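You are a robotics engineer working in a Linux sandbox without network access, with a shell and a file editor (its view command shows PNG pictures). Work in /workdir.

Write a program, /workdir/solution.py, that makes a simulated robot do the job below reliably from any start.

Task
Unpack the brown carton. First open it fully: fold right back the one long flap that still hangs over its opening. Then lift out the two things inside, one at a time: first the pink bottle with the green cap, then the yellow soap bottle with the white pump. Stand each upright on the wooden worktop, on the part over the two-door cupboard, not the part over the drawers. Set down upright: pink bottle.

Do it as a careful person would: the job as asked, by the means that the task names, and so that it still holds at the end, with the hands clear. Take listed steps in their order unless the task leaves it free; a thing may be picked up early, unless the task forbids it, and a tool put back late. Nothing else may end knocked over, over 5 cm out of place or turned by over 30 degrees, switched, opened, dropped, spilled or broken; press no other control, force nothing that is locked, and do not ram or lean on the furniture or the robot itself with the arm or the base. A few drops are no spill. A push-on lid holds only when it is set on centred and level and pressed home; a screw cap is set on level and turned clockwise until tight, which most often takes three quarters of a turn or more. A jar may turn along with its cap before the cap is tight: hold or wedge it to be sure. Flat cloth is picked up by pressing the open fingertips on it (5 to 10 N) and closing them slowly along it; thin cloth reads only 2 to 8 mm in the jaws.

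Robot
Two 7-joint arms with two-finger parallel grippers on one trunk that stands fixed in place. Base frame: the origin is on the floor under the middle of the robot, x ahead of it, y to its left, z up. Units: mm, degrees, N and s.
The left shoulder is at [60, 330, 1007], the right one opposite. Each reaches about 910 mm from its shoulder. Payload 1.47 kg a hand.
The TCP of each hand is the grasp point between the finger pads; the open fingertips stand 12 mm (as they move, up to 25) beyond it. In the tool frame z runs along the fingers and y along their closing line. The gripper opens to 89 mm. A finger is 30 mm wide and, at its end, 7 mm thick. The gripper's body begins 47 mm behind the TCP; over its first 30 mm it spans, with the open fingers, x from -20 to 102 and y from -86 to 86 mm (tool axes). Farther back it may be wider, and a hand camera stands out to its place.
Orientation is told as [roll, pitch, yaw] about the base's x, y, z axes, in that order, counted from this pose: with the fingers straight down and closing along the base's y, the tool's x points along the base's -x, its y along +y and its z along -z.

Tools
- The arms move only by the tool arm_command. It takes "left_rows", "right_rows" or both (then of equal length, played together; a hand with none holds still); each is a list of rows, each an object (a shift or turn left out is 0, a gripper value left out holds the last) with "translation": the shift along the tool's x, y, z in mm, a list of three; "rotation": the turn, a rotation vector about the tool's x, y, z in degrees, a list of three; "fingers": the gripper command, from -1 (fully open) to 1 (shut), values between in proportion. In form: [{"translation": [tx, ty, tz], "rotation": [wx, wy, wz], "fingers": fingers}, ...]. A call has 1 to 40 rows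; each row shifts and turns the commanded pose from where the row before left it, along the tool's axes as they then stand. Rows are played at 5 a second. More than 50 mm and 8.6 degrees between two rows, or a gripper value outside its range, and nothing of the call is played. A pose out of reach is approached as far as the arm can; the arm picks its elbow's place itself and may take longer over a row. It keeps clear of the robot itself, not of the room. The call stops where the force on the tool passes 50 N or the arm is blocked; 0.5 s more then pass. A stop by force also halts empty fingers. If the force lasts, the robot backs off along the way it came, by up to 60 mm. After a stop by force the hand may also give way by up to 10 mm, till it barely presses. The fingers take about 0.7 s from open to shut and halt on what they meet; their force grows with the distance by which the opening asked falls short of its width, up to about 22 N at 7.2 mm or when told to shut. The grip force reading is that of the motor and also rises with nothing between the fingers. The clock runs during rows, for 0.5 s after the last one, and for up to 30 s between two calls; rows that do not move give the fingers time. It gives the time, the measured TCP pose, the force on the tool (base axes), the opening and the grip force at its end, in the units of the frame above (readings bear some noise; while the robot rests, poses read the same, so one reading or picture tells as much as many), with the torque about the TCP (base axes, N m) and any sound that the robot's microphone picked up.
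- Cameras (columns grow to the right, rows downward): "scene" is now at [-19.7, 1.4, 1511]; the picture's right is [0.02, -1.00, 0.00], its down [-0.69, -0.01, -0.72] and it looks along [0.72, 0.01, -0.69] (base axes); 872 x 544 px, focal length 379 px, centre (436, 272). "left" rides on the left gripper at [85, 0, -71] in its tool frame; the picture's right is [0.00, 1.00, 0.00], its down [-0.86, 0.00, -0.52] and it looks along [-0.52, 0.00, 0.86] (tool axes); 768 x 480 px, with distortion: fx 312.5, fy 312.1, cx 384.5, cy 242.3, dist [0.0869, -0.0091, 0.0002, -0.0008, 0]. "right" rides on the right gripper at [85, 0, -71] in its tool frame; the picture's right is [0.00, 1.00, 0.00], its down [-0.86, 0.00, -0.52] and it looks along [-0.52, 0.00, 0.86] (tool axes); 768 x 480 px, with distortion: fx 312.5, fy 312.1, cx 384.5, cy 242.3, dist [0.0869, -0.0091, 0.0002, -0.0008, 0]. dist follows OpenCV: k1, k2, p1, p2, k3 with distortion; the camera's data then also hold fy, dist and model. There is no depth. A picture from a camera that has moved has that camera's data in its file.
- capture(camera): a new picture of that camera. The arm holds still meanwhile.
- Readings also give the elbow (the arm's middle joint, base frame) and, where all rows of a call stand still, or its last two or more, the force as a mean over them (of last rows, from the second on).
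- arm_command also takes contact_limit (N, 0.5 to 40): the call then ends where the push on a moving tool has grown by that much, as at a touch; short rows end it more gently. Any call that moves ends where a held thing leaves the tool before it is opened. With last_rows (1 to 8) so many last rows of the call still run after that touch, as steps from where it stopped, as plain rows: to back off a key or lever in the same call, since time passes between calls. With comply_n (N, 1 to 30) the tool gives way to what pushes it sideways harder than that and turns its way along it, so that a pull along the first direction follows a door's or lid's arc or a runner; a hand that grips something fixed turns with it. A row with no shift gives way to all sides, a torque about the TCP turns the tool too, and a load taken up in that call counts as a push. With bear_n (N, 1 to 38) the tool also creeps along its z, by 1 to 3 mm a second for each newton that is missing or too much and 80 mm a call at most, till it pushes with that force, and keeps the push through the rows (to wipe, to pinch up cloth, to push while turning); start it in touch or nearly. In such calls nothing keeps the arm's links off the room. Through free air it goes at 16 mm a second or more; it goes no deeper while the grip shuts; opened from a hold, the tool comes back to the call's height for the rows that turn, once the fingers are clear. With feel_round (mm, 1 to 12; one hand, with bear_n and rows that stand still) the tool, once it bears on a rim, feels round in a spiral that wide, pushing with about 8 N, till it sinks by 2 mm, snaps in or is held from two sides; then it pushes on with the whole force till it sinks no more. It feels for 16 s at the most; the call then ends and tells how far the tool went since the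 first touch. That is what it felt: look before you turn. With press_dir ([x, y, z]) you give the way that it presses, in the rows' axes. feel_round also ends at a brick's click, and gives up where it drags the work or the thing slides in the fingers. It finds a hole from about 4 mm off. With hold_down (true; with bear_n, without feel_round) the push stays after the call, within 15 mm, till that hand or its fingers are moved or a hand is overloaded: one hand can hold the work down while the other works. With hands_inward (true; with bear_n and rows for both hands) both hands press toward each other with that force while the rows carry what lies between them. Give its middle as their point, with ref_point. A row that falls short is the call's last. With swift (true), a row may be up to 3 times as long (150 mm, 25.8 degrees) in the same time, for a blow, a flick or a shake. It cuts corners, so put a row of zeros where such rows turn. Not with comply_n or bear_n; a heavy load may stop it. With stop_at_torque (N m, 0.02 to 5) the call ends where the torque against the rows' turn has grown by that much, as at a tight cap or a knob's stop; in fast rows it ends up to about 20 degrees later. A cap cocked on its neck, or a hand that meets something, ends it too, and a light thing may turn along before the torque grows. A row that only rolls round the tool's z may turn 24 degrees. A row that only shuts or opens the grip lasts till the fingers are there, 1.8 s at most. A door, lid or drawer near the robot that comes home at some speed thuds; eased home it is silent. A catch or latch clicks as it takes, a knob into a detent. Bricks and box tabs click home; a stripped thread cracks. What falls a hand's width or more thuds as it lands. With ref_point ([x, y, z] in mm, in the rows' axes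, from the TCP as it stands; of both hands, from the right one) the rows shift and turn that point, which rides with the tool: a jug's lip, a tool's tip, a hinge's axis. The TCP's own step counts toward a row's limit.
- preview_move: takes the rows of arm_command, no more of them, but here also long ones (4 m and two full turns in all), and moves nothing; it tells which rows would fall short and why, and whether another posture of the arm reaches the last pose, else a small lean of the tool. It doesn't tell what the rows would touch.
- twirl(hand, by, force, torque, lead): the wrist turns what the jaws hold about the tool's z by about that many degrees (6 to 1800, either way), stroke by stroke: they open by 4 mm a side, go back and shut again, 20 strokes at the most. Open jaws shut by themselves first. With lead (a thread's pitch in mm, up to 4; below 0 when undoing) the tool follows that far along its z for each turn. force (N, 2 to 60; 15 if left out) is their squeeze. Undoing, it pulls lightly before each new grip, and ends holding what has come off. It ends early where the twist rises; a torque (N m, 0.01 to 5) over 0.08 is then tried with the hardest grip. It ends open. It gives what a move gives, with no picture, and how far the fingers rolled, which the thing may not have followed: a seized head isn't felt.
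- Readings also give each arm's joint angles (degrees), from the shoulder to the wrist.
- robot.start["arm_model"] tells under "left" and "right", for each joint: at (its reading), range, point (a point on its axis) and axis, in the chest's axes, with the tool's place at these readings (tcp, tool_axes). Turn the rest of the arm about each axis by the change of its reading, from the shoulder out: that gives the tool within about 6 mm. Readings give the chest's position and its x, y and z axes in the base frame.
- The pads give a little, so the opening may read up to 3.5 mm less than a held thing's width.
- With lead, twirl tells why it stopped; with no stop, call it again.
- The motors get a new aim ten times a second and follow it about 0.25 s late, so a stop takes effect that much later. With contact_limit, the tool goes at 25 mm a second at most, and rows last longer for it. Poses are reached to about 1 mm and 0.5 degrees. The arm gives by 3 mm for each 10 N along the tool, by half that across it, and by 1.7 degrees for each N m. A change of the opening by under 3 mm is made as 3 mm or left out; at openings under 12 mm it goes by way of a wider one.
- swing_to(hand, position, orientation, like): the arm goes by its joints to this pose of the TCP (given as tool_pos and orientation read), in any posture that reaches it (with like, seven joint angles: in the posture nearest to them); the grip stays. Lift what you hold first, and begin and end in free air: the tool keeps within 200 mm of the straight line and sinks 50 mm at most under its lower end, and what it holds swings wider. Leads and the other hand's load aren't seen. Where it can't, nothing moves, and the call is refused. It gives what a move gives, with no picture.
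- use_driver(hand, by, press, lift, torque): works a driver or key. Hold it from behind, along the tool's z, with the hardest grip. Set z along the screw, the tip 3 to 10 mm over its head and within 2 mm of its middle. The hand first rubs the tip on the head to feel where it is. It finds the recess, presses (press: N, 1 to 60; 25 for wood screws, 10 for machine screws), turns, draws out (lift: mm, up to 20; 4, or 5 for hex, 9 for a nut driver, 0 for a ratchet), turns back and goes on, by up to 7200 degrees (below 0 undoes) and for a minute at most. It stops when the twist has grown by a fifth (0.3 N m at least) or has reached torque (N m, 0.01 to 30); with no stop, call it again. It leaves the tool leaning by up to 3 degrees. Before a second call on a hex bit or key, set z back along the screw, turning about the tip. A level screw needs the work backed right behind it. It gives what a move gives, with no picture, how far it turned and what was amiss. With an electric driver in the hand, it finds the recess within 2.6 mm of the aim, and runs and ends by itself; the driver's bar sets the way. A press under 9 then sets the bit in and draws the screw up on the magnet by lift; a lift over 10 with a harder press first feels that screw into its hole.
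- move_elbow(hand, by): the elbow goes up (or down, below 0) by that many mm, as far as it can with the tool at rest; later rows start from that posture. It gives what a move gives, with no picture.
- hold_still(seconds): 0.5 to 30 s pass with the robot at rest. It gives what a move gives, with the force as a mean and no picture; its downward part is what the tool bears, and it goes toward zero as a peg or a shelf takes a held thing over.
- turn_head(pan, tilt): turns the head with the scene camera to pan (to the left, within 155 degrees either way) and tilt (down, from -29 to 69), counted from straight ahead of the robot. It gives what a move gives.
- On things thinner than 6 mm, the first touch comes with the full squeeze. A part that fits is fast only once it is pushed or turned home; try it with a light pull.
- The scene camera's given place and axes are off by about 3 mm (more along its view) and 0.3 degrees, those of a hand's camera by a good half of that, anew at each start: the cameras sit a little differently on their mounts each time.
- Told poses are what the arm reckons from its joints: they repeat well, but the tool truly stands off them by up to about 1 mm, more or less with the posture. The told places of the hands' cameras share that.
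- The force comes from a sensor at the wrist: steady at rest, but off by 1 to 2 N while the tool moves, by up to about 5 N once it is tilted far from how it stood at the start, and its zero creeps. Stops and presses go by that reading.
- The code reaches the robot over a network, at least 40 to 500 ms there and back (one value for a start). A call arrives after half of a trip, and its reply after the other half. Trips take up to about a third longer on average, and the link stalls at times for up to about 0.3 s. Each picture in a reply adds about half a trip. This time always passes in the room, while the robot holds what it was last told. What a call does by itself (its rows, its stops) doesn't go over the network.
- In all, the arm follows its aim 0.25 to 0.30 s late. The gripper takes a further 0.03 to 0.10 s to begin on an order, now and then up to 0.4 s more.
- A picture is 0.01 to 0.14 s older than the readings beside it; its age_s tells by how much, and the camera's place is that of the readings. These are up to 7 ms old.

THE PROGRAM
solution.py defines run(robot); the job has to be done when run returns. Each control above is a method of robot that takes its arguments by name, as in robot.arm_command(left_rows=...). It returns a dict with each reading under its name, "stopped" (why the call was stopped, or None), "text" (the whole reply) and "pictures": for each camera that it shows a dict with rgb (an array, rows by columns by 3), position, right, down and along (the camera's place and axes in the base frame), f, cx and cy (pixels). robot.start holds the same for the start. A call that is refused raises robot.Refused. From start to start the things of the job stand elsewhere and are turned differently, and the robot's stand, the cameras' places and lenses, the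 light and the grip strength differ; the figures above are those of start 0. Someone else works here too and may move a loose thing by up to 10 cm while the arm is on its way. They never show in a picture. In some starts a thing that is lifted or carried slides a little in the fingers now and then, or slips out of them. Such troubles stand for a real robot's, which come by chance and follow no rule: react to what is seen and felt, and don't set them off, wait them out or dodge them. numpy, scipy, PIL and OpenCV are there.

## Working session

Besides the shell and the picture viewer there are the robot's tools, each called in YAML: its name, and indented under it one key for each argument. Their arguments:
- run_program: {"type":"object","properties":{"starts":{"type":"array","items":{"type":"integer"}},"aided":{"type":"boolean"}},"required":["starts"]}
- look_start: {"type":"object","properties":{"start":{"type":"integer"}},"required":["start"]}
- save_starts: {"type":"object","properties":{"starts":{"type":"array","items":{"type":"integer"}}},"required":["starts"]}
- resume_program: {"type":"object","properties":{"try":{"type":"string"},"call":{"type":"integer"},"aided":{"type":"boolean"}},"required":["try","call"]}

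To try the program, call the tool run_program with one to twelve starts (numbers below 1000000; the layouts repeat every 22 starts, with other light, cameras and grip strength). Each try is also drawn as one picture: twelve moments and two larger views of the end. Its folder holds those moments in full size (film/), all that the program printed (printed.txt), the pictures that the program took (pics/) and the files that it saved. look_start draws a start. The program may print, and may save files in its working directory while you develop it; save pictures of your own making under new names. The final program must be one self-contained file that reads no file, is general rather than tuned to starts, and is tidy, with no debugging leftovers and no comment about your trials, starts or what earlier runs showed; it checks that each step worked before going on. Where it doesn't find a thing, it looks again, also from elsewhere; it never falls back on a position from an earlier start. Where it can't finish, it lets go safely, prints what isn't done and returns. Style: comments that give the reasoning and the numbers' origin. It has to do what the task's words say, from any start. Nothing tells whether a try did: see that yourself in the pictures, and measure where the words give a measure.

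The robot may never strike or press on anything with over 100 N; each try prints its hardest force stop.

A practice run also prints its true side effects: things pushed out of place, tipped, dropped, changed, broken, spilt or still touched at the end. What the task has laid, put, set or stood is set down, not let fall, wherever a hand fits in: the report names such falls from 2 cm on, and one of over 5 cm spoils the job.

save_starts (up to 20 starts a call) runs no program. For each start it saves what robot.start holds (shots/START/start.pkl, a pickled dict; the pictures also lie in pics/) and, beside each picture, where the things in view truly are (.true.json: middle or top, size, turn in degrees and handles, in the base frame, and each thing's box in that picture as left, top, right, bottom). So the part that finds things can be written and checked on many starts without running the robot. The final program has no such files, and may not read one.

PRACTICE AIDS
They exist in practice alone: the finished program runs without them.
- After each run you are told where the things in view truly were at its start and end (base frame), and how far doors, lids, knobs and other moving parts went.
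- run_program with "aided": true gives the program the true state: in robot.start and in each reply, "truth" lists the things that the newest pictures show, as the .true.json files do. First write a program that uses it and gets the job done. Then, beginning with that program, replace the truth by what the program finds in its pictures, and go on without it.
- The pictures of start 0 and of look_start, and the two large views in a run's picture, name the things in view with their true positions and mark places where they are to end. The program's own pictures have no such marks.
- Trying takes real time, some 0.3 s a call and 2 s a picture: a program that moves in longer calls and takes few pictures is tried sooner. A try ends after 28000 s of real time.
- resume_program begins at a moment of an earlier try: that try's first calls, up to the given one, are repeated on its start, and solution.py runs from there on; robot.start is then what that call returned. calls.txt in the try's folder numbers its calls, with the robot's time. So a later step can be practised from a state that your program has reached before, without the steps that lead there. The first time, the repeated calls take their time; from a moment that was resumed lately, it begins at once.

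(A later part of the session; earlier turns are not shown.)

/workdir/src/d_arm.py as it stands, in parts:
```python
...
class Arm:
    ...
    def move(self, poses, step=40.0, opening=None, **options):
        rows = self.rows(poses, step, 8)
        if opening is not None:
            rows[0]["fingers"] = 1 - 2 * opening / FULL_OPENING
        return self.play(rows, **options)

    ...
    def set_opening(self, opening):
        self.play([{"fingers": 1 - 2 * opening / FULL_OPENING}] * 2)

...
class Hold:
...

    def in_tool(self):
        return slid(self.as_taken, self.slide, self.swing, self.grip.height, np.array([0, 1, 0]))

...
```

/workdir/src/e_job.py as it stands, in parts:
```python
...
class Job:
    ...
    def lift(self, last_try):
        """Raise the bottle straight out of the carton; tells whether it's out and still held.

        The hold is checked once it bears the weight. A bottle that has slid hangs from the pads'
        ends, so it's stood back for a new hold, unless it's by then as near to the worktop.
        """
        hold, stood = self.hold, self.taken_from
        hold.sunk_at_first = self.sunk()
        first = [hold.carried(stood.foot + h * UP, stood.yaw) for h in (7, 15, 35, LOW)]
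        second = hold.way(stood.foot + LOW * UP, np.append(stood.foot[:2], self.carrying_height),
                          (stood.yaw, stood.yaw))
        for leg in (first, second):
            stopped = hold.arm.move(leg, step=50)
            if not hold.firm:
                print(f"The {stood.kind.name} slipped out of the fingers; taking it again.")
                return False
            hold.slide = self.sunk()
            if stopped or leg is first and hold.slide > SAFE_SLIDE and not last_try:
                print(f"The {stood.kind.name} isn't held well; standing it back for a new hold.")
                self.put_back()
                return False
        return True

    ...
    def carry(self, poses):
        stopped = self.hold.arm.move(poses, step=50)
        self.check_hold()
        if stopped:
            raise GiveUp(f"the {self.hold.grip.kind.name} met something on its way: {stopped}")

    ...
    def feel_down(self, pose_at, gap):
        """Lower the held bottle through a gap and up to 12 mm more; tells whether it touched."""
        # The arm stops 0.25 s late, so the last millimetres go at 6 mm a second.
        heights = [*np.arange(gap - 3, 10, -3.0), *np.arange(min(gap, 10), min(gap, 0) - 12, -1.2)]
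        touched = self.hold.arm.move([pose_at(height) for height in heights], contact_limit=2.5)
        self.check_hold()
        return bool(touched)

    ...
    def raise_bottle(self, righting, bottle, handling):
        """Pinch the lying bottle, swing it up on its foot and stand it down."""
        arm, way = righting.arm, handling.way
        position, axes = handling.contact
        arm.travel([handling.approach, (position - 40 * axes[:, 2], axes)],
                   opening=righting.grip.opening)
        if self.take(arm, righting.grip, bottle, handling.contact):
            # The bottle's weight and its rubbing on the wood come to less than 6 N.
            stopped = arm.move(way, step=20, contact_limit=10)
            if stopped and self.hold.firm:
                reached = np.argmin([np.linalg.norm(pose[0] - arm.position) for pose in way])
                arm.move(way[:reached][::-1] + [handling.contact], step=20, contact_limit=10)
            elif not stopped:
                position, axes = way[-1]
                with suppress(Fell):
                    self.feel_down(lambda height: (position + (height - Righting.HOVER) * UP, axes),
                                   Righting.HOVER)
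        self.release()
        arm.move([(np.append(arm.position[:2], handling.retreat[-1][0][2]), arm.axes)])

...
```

View /tmp/v159.png

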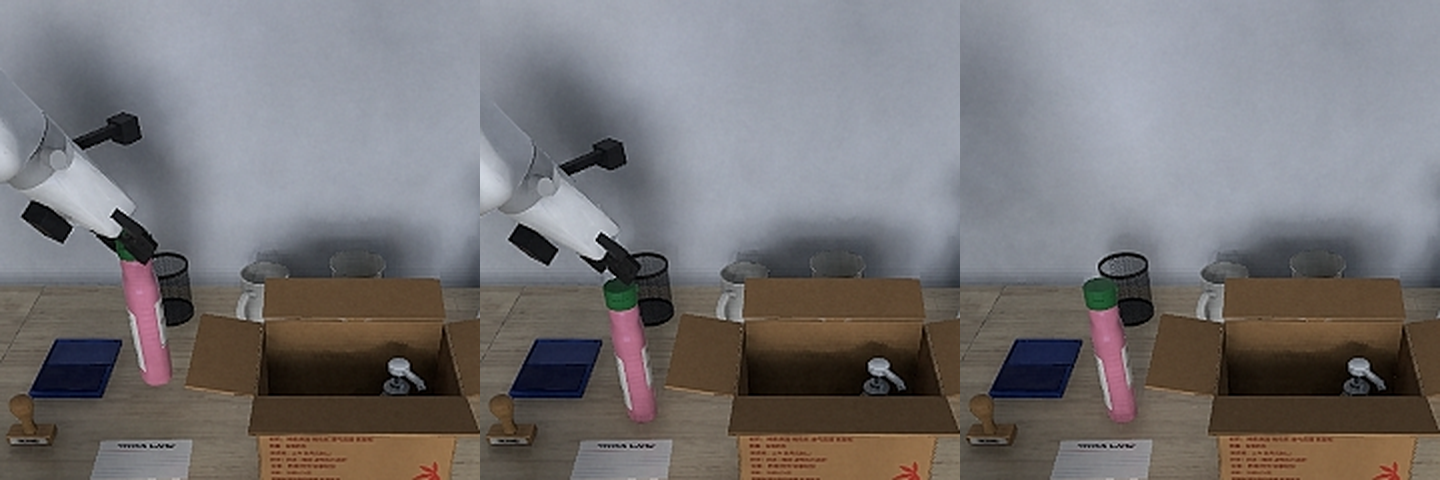

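```bash
cd /workdir && grep -h -E '^(feel_down|set_down)<' runs/*/log.txt | grep -E ' t [0-9]' | sed -E 's/^([a-z_]+)<[a-z_]+ (.) .* op ([0-9.]+) q \[[^]]*\] *(.*)/\2 \3 \4/' | awk '{op=int($2); if (($1=="l" && (op<39||op>42)) || ($1=="r" && (op<29||op>31))) print}' | cut -c1-260; echo; grep -h "left the tool" runs/*/log.txt | sed -E 's/^([a-z_]+)<[a-z_]+ (.) .* op ([0-9.]+) q \[[^]]*\] *(.*)/\1 \2 \3/' | sort | uniq -c; cat dev/logwrap.py | head -60
```

```text
r 24.4 stopped in row 19 (right hand): the force on the tool changed by as much as was asked; the commanded pose now 
r 32.1 stopped in row 11 (right hand): the force on the tool changed by as much as was asked; the commanded pose now 
r 24.3 stopped in row 4 (right hand): the force on the tool changed by as much as was asked; the commanded pose now l
l 29.9 stopped in row 1 (left hand): the held thing left the tool; the commanded pose is now the measured one
r 24.9 stopped in row 15 (right hand): the force on the tool changed by as much as was asked; the commanded pose now 

      1  left t 47.8 p [723.1, 87.8, 1169.8] err [  26.4   -9.6 -117.2] o [0.0, 34.8, 130.4] F [-0.2, -0.3, 0.1] M [-0.01, 0.0, 0.07] op 0.0 22.2 q [15.9, 27.7, -2.5, 58.9, 22.7, 65.6, -39.9] stop stopped in row 5 (left hand): the held thing left the tool; the commanded pose is now the measured one []
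      1  right t 73.4 p [675.1, -54.0, 1117.7] err [  25.   11. -121.] o [2.2, 16.4, -129.2] F [0.1, -0.1, 0.1] M [0.01, 0.02, 0.0] op 0.0 20.3 q [30.2, 32.9, -14.7, 52.4, 14.9, 80.5, -32.2] stop stopped in row 5 (right hand): the held thing left the tool; the commanded pose is now the measured one []
      1  right t 87.9 p [668.3, -148.1, 1102.9] err [  24.6    7.6 -135. ] o [0.2, 12.1, -130.0] F [0.4, 0.3, -0.5] M [-0.04, 0.05, 0.0] op 0.0 22.2 q [36.1, 29.5, -35.2, 62.1, 24.8, 84.2, -44.7] stop stopped in row 4 (right hand): the held thing left the tool; the commanded pose is now the measured one []
      1 _drop_carry l 0.0
      2 carry l 0.0
      2 carry r 0.0
      3 lift l 0.0
      6 lift r 0.0
      1 raise_bottle l 11.7
      1 set_down l 29.9


# ---- dev logging ----
_run = run
def run(robot):
    import sys, time
    np.set_printoptions(precision=1, suppress=True, linewidth=250)
    log = open('log.txt', 'w', buffering=1)
    def who():
        f = sys._getframe(2); n = []
        while f and len(n) < 4:
            if f.f_code.co_name not in ('play', 'move', 'travel', 'look', 'w', 'run', 'do'): n.append(f.f_code.co_name)
            f = f.f_back
        return '<'.join(n[:2])
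    class R:
        start = robot.start; Refused = robot.Refused
        def __getattr__(s, name):
            def w(**k):
                r = getattr(robot, name)(**k)
                h = 'left' if 'left_rows' in k else 'right' if 'right_rows' in k else None
                if h and name != 'preview_move': print(who(), h[0], len(k[h + '_rows']), 't', r['time_s'], r[h + '_tool_pos'], r[h + '_orientation'], 'F', r[h + '_force'], 'op', r[h + '_opening'], 'q', np.round(r[h + '_joint angles']).astype(int), (r['stopped'] or '')[:110], file=log)
                elif name == 'preview_move': print(who(), name, 'SHORT' if 'fall short' in r['text'] else 'ok', file=log)
                else: print(who(), name, k, file=log)
                return r
            return w
    def spy(name, show):
        f = globals()[name]
        def w(*a, **k):
            t = time.process_time(); r = f(*a, **k); print('    ', name, show(r, *a), f'{time.process_time() - t:.2f}s', file=log); return r
        globals()[name] = w
    B = lambda b: None if b is None else f'{b.foot} yaw {b.yaw:.1f}'
    C = lambda c: None if c is None else np.array([c.x, c.y, c.z, c.yaw, c.flap])
    spy('carton_quality', lambda r, v, c: f'{C(c)} {r:.2f}')
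    spy('fit_flap', lambda r, *a: C(r))
    spy('fit_top', lambda r, *a: f'{B(r[0])} {r[1]:.2f}')
    spy('fit_held', lambda r, *a: np.round(r, 2).tolist())
    spy('fit_sunk', lambda r, *a: round(r, 1))
    spy('stands', lambda r, *a: r)
    spy('front_edge', lambda r, *a: np.round(r, 2).tolist() if r else r)
    spy('cupboard_span', lambda r, *a: np.array(r))
    spy('plan_grasp', lambda r, arm, g, b, c: f'{r[0]} heading {bearing(r[1][:, 0]):.0f} tilt {np.degrees(np.arccos(-r[1][2, 2])):.0f} gap {c.distance(hand_points(g.opening) @ r[1].T + r[0]).min():.1f}')
    spy('plan_place', lambda r, h, s, w, c: f'{r[0]} yaw {r[1]:.0f} room {w.room(c)[w.cells(r[0])]:.0f}')
    spy('find_fallen', lambda r, *a: r and f'roll {r[0].roll} {r[1]}')
    _plan = Righting.plan
    def plan(self, start):
        t = time.process_time()
        try: r = _plan(self, start)
        finally: print('     plan', f'{time.process_time() - t:.1f}s', file=log)
        print('     handling', r.contact[0], 'z', np.round(r.contact[1][:, 2], 2).tolist(), 'goal', r.goal, file=log); return r
    Righting.plan = plan
    _run(R())
```

```bash
cd /workdir && python - <<'P'
from PIL import Image
ims=[Image.open(f'runs/028_start159/pics/{n}_scene.png').crop((310,140,390,220)).resize((560,560),Image.LANCZOS) for n in ('055','057')]
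o=Image.new('RGB',(1120,560))
for i,m in enumerate(ims): o.paste(m,(560*i,0))
o.save('/tmp/v159b.png')
P
```

```text
(no output)
```

View /tmp/v159b.png

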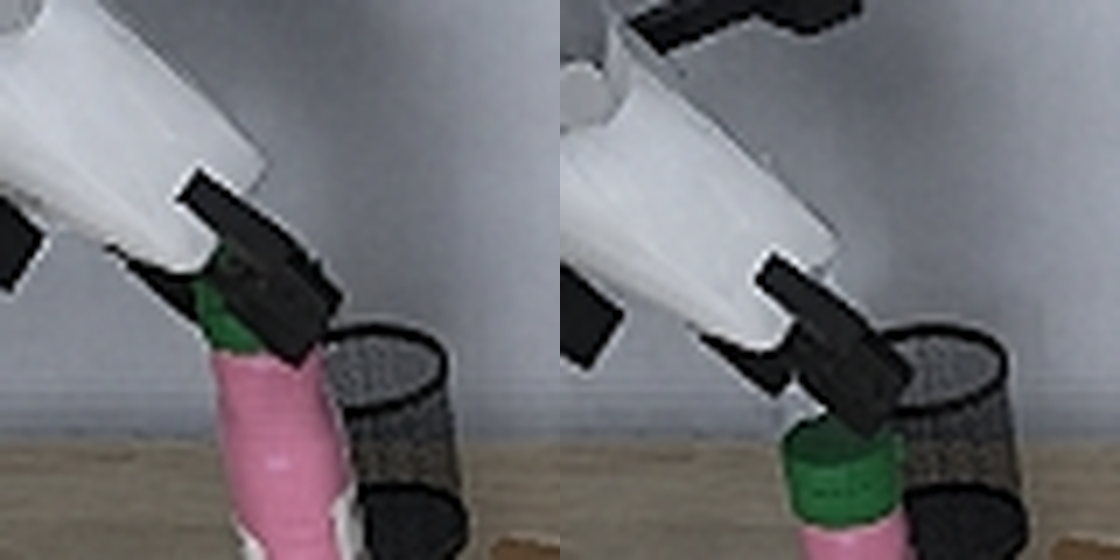

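```bash
cd /workdir && cat dev/toppletest.py; grep -h -B3 -A3 -E '^(feel_down|set_down)<(set_down|deliver|put_back)' runs/02[3-7]*/log.txt | grep -E 'feel_down|set_down<|fit_held|carry' | cut -c1-175 | head -90
```

```text
# ---- dev: topple each bottle gently once, after it has touched down, to exercise the recovery ----
import os
_rng = np.random.default_rng(int.from_bytes(os.urandom(4), 'little'))
_set_down, _dropped = Job.set_down, set()
def _topple(self, foot, yaw):
    hold = self.hold; kind = hold.grip.kind; arm = hold.arm
    if kind.name in _dropped or self.carton.contains(foot):
        return _set_down(self, foot, yaw)
    _dropped.add(kind.name)
    if kind is SOAP:
        yaw = _rng.uniform(-85, -60); heading = yaw - 90; foot = foot + (25, 20, 0); tilt = 38
    else:
        yaw = _rng.uniform(45, 60); heading = yaw + 90; tilt = 22; foot = foot + (0, 30, 0)
    _set_down(self, foot, yaw)
    pivot = foot + (kind.half_width - 3) * turn(UP, heading)[:, 0]; ax = turn(UP, heading)[:, 1]
    p, a = arm.position, arm.axes
    arm.move([(pivot + turn(ax, t) @ (p - pivot) + 2 * UP, turn(ax, t) @ a) for t in np.linspace(0, tilt, 6)[1:]])
    arm.set_opening(88)
    print('TESTDROP', kind.name, np.round(foot), round(heading))
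    self.readings[arm.name + '_opening'] = 0.0
    self.check_hold()
Job.set_down = _topple
_raisings, _seen = Righting.raisings, set()
def _plan_slide_first(self, start, _plan=Righting.plan):
    if self.lie.kind.name not in _seen and SLIDE_FIRST:
        _seen.add(self.lie.kind.name)
        self.raisings = lambda s: iter(()) if s is start else _raisings(self, s)
        try: return _plan(self, start)
        except GiveUp: del self.raisings
    return _plan(self, start)
Righting.plan = _plan_slide_first
SLIDE_FIRST = False
     fit_held [-7.15, -3.92, 0.65] 0.01s
feel_down<set_down l 29 t 76.2 [748.8, 189.9, 1070.6] [0.4, 35.0, -175.4] F [-0.9, 0.2, -1.9] op 40.8 q [ 25  21 -13  87  -8  39  23] stopped in row 21 (left hand): the force 
     fit_held [-9.0, -3.53, 0.66] 0.01s
feel_down<set_down l 29 t 62.2 [730.8, 295.8, 1083.6] [-0.3, 34.9, -173.3] F [-0.4, -0.1, -3.7] op 40.9 q [ 42  18 -43  95   9  38   5] stopped in row 12 (left hand): the forc
     fit_held [-10.12, -2.61, 0.66] 0.01s
feel_down<set_down l 19 t 64.8 [731.5, 296.9, 1080.8] [-0.2, 35.0, -173.7] F [-0.3, 0.0, -1.9] op 40.9 q [ 41  18 -42  95  10  37   4] stopped in row 7 (left hand): the force 
carry<carry_to r 20 t 165.4 [730.2, -220.1, 1064.7] [-0.3, 22.7, 167.9] F [-0.2, 0.1, -3.6] op 30.4 q [ 36  28 -33  76   8  59  18] 
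     fit_held [6.76, 2.33, 0.68] 0.03s
feel_down<set_down r 30 t 168.7 [731.2, -221.1, 1034.7] [0.3, 22.3, 168.1] F [-0.3, -0.3, -2.6] op 30.4 q [ 36  28 -32  80   8  55  18] stopped in row 12 (right hand): the for
     fit_held [6.15, 2.43, 0.67] 0.02s
feel_down<set_down r 20 t 170.3 [730.3, -221.3, 1034.2] [-0.2, 22.9, 167.8] F [0.0, -0.2, -2.3] op 30.4 q [ 36  28 -33  81   8  54  18] stopped in row 3 (right hand): the forc
     fit_held [6.2, 2.22, 0.67] 0.02s
feel_down<set_down r 20 t 171.8 [729.8, -221.7, 1033.7] [-0.2, 22.3, 167.8] F [-0.1, 0.2, -1.9] op 30.4 q [ 36  28 -32  81   8  54  18] stopped in row 3 (right hand): the forc
     fit_held [5.95, 2.38, 0.67] 0.02s
feel_down<set_down r 19 t 173.2 [730.7, -220.7, 1034.3] [0.0, 22.5, 167.9] F [0.5, -0.1, -1.2] op 30.4 q [ 36  28 -32  80   8  54  18] stopped in row 2 (right hand): the force
     fit_held [-1.56, -0.41, 0.72] 0.01s
feel_down<set_down l 29 t 70.9 [728.3, 276.3, 1069.6] [0.1, 34.9, 170.8] F [-0.1, 0.0, -1.7] op 40.5 q [ 33  16 -33  97  20  36 -18] stopped in row 22 (left hand): the force o
carry<carry_to r 20 t 183.7 [642.4, -253.9, 1056.8] [0.0, 12.3, 160.5] F [0.1, -0.3, -2.7] op 30.9 q [-49  40  86  86 -50  83  56] 
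     fit_held [0.87, 2.0, 0.71] 0.02s
feel_down<set_down r 28 t 188.5 [641.4, -251.7, 1023.4] [-0.5, 12.0, 160.5] F [-0.5, -0.5, -1.3] op 30.9 q [-51  42  86  92 -52  79  58] stopped in row 16 (right hand): the fo
     fit_held [-8.71, -4.68, 0.66] 0.01s
feel_down<set_down l 29 t 73.1 [731.6, 195.2, 1067.3] [-0.2, 34.8, -173.3] F [-0.5, 0.0, -1.7] op 40.5 q [ 26  18 -14  91 -12  39  28] stopped in row 23 (left hand): the force
     fit_held [-5.34, -0.86, 0.72] 0.01s
feel_down<set_down l 29 t 60.6 [732.3, 302.0, 1086.4] [-0.2, 35.3, 175.9] F [0.1, 0.0, -2.4] op 40.9 q [ 34  16 -37  95  18  37 -13] stopped in row 11 (left hand): the force o
     fit_held [-4.76, -0.22, 0.71] 0.01s
feel_down<set_down l 20 t 62.3 [732.3, 301.4, 1086.5] [-0.4, 35.1, 175.3] F [0.3, 0.1, -1.7] op 40.9 q [ 34  16 -36  95  18  38 -13] stopped in row 3 (left hand): the force on
     fit_held [-5.55, -0.3, 0.71] 0.01s
feel_down<set_down l 20 t 64.1 [731.9, 301.5, 1086.5] [-0.4, 35.1, 175.4] F [-0.1, -0.1, -1.7] op 40.9 q [ 34  16 -36  95  18  38 -13] stopped in row 2 (left hand): the force 
     fit_held [-4.69, -0.27, 0.72] 0.01s
feel_down<set_down l 20 t 65.8 [732.2, 301.5, 1086.5] [-0.4, 35.0, 175.3] F [0.0, -0.1, -1.8] op 40.9 q [ 34  16 -36  94  18  38 -13] stopped in row 3 (left hand): the force o
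     fit_held [0.67, -1.45, 0.65] 0.01s
feel_down<set_down l 30 t 60.0 [730.9, 175.0, 1074.1] [-0.2, 35.3, 173.8] F [-0.3, -0.3, -2.2] op 40.8 q [ 43  20 -34  92  11  36   1] stopped in row 19 (left hand): the force
     fit_held [-7.69, -2.44, 0.66] 0.01s
feel_down<set_down l 37 t 76.1 [747.1, 190.0, 1069.3] [0.4, 35.1, 178.4] F [-0.6, 0.1, -2.0] op 40.8 q [ 25  20 -15  89  -2  37  12] stopped in row 31 (left hand): the force o
carry<carry_to r 19 t 168.6 [622.7, -283.5, 1079.8] [0.3, 15.8, 164.6] F [-0.1, 0.3, -2.5] op 30.9 q [ 51   7 -46  97  -1  63  21] 
     fit_held [3.45, 2.35, 0.7] 0.03s
feel_down<set_down r 37 t 176.1 [623.6, -284.4, 1014.3] [0.3, 15.8, 164.6] F [0.0, 0.4, -2.2] op 30.9 q [ 49   8 -45 106   0  53  21] stopped in row 30 (right hand): the force
     fit_held [-5.55, 1.61, 0.67] 0.02s
feel_down<set_down l 37 t 67.1 [733.2, 293.6, 1080.3] [0.4, 35.1, 179.2] F [-0.1, 0.0, -1.9] op 40.9 q [ 35  17 -37  95  15  37  -7] stopped in row 23 (left hand): the force o
carry<carry_to r 19 t 149.7 [710.5, -211.3, 1079.1] [0.0, 22.5, 152.7] F [-0.2, 0.0, -4.1] op 30.7 q [ 38  27 -32  74   0  65  38] 
     fit_held [-0.58, -2.54, 0.67] 0.02s
feel_down<set_down r 37 t 153.7 [710.5, -211.7, 1038.4] [0.0, 22.5, 152.8] F [-0.4, -0.1, -3.3] op 30.7 q [ 39  26 -32  81   0  59  39] stopped in row 15 (right hand): the for
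     fit_held [1.02, 0.05, 0.67] 0.02s
feel_down<set_down r 23 t 155.2 [710.2, -210.2, 1038.5] [0.4, 22.3, 152.9] F [-0.1, -0.4, -3.1] op 30.7 q [ 39  27 -32  80   0  59  39] stopped in row 3 (right hand): the forc
     fit_held [0.86, -0.07, 0.67] 0.02s
feel_down<set_down r 23 t 156.7 [710.4, -210.3, 1037.7] [0.4, 22.3, 152.9] F [-0.1, 0.1, -3.2] op 30.7 q [ 39  27 -32  80   0  59  40] stopped in row 2 (right hand): the force
     fit_held [1.22, -0.08, 0.67] 0.02s
feel_down<set_down r 23 t 158.1 [710.3, -210.6, 1036.7] [0.4, 22.3, 152.9] F [-0.1, 0.3, -3.5] op 30.7 q [ 39  27 -32  80  -1  59  40] stopped in row 2 (right hand): the force
     fit_held [-4.29, -1.22, 0.69] 0.01s
feel_down<set_down l 38 t 78.6 [727.4, 179.9, 1069.4] [0.2, 34.6, 174.9] F [0.2, 0.0, -2.2] op 40.8 q [ 44  20 -36  93  11  37   2] stopped in row 30 (left hand): the force on
carry<carry_to r 19 t 205.4 [633.7, -330.6, 1078.0] [0.2, 12.1, 154.9] F [-0.5, -0.7, -2.9] op 30.3 q [ 36  12 -39  90   3  70  23] 
     fit_held [12.56, 3.93, 0.69] 0.02s
feel_down<set_down r 37 t 209.6 [632.9, -330.3, 1034.0] [-0.2, 11.8, 154.8] F [-0.2, -0.6, -3.9] op 30.3 q [ 36  12 -38  97   3  63  23] stopped in row 16 (right hand): the fo
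     fit_held [12.25, 2.89, 0.67] 0.02s
feel_down<set_down r 22 t 210.8 [633.2, -329.5, 1033.6] [-0.2, 12.0, 154.5] F [-0.4, -0.6, -3.4] op 30.3 q [ 36  12 -38  97   3  62  24] stopped in row 2 (right hand): the for
     fit_held [12.82, 3.21, 0.66] 0.03s
feel_down<set_down r 22 t 212.1 [632.7, -329.8, 1033.5] [0.4, 11.8, 154.6] F [-0.4, -0.8, -2.6] op 30.3 q [ 36  12 -38  97   3  63  24] stopped in row 2 (right hand): the forc
     fit_held [12.52, 3.07, 0.67] 0.02s
feel_down<set_down r 22 t 213.7 [632.8, -330.1, 1032.7] [-0.2, 11.8, 154.8] F [0.1, 0.0, -1.9] op 30.3 q [ 36  12 -38  97   3  62  23] stopped in row 3 (right hand): the force
```

```bash
cd /workdir && cp -r src dev/src_028 && python - <<'P'
def sub(f,a,b):
    s=open(f).read(); assert s.count(a)==1,(f,a,s.count(a)); open(f,'w').write(s.replace(a,b))
d,e='src/d_arm.py','src/e_job.py'
sub(d,'''    def in_tool(self):
''','''    def move(self, poses, **options):
        """Move the hand with the bottle; tells why it stopped early, or None."""
        stopped = self.arm.move(poses, **options)
        if stopped:
            # Losing the bottle can feel like a touch, and such a stop halts the empty fingers
            # half shut, where they would still seem to hold it.
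            self.arm.set_opening(0)
        return stopped

    def in_tool(self):
''')
sub(e,"stopped = hold.arm.move(leg, step=50)","stopped = hold.move(leg, step=50)")
sub(e,"stopped = self.hold.arm.move(poses, step=50)","stopped = self.hold.move(poses, step=50)")
sub(e,"touched = self.hold.arm.move([pose_at","touched = self.hold.move([pose_at")
sub(e,"stopped = arm.move(way, step=20, contact_limit=10)","stopped = self.hold.move(way, step=20, contact_limit=10)")
P
awk 'length>100{print FILENAME":"FNR": "length": "$0}' src/*.py; dev/build.sh; md5sum solution.py
```

```text
1608 lines
5559e4ac4cd2f85ea6da38898845c9a2  solution.py
```

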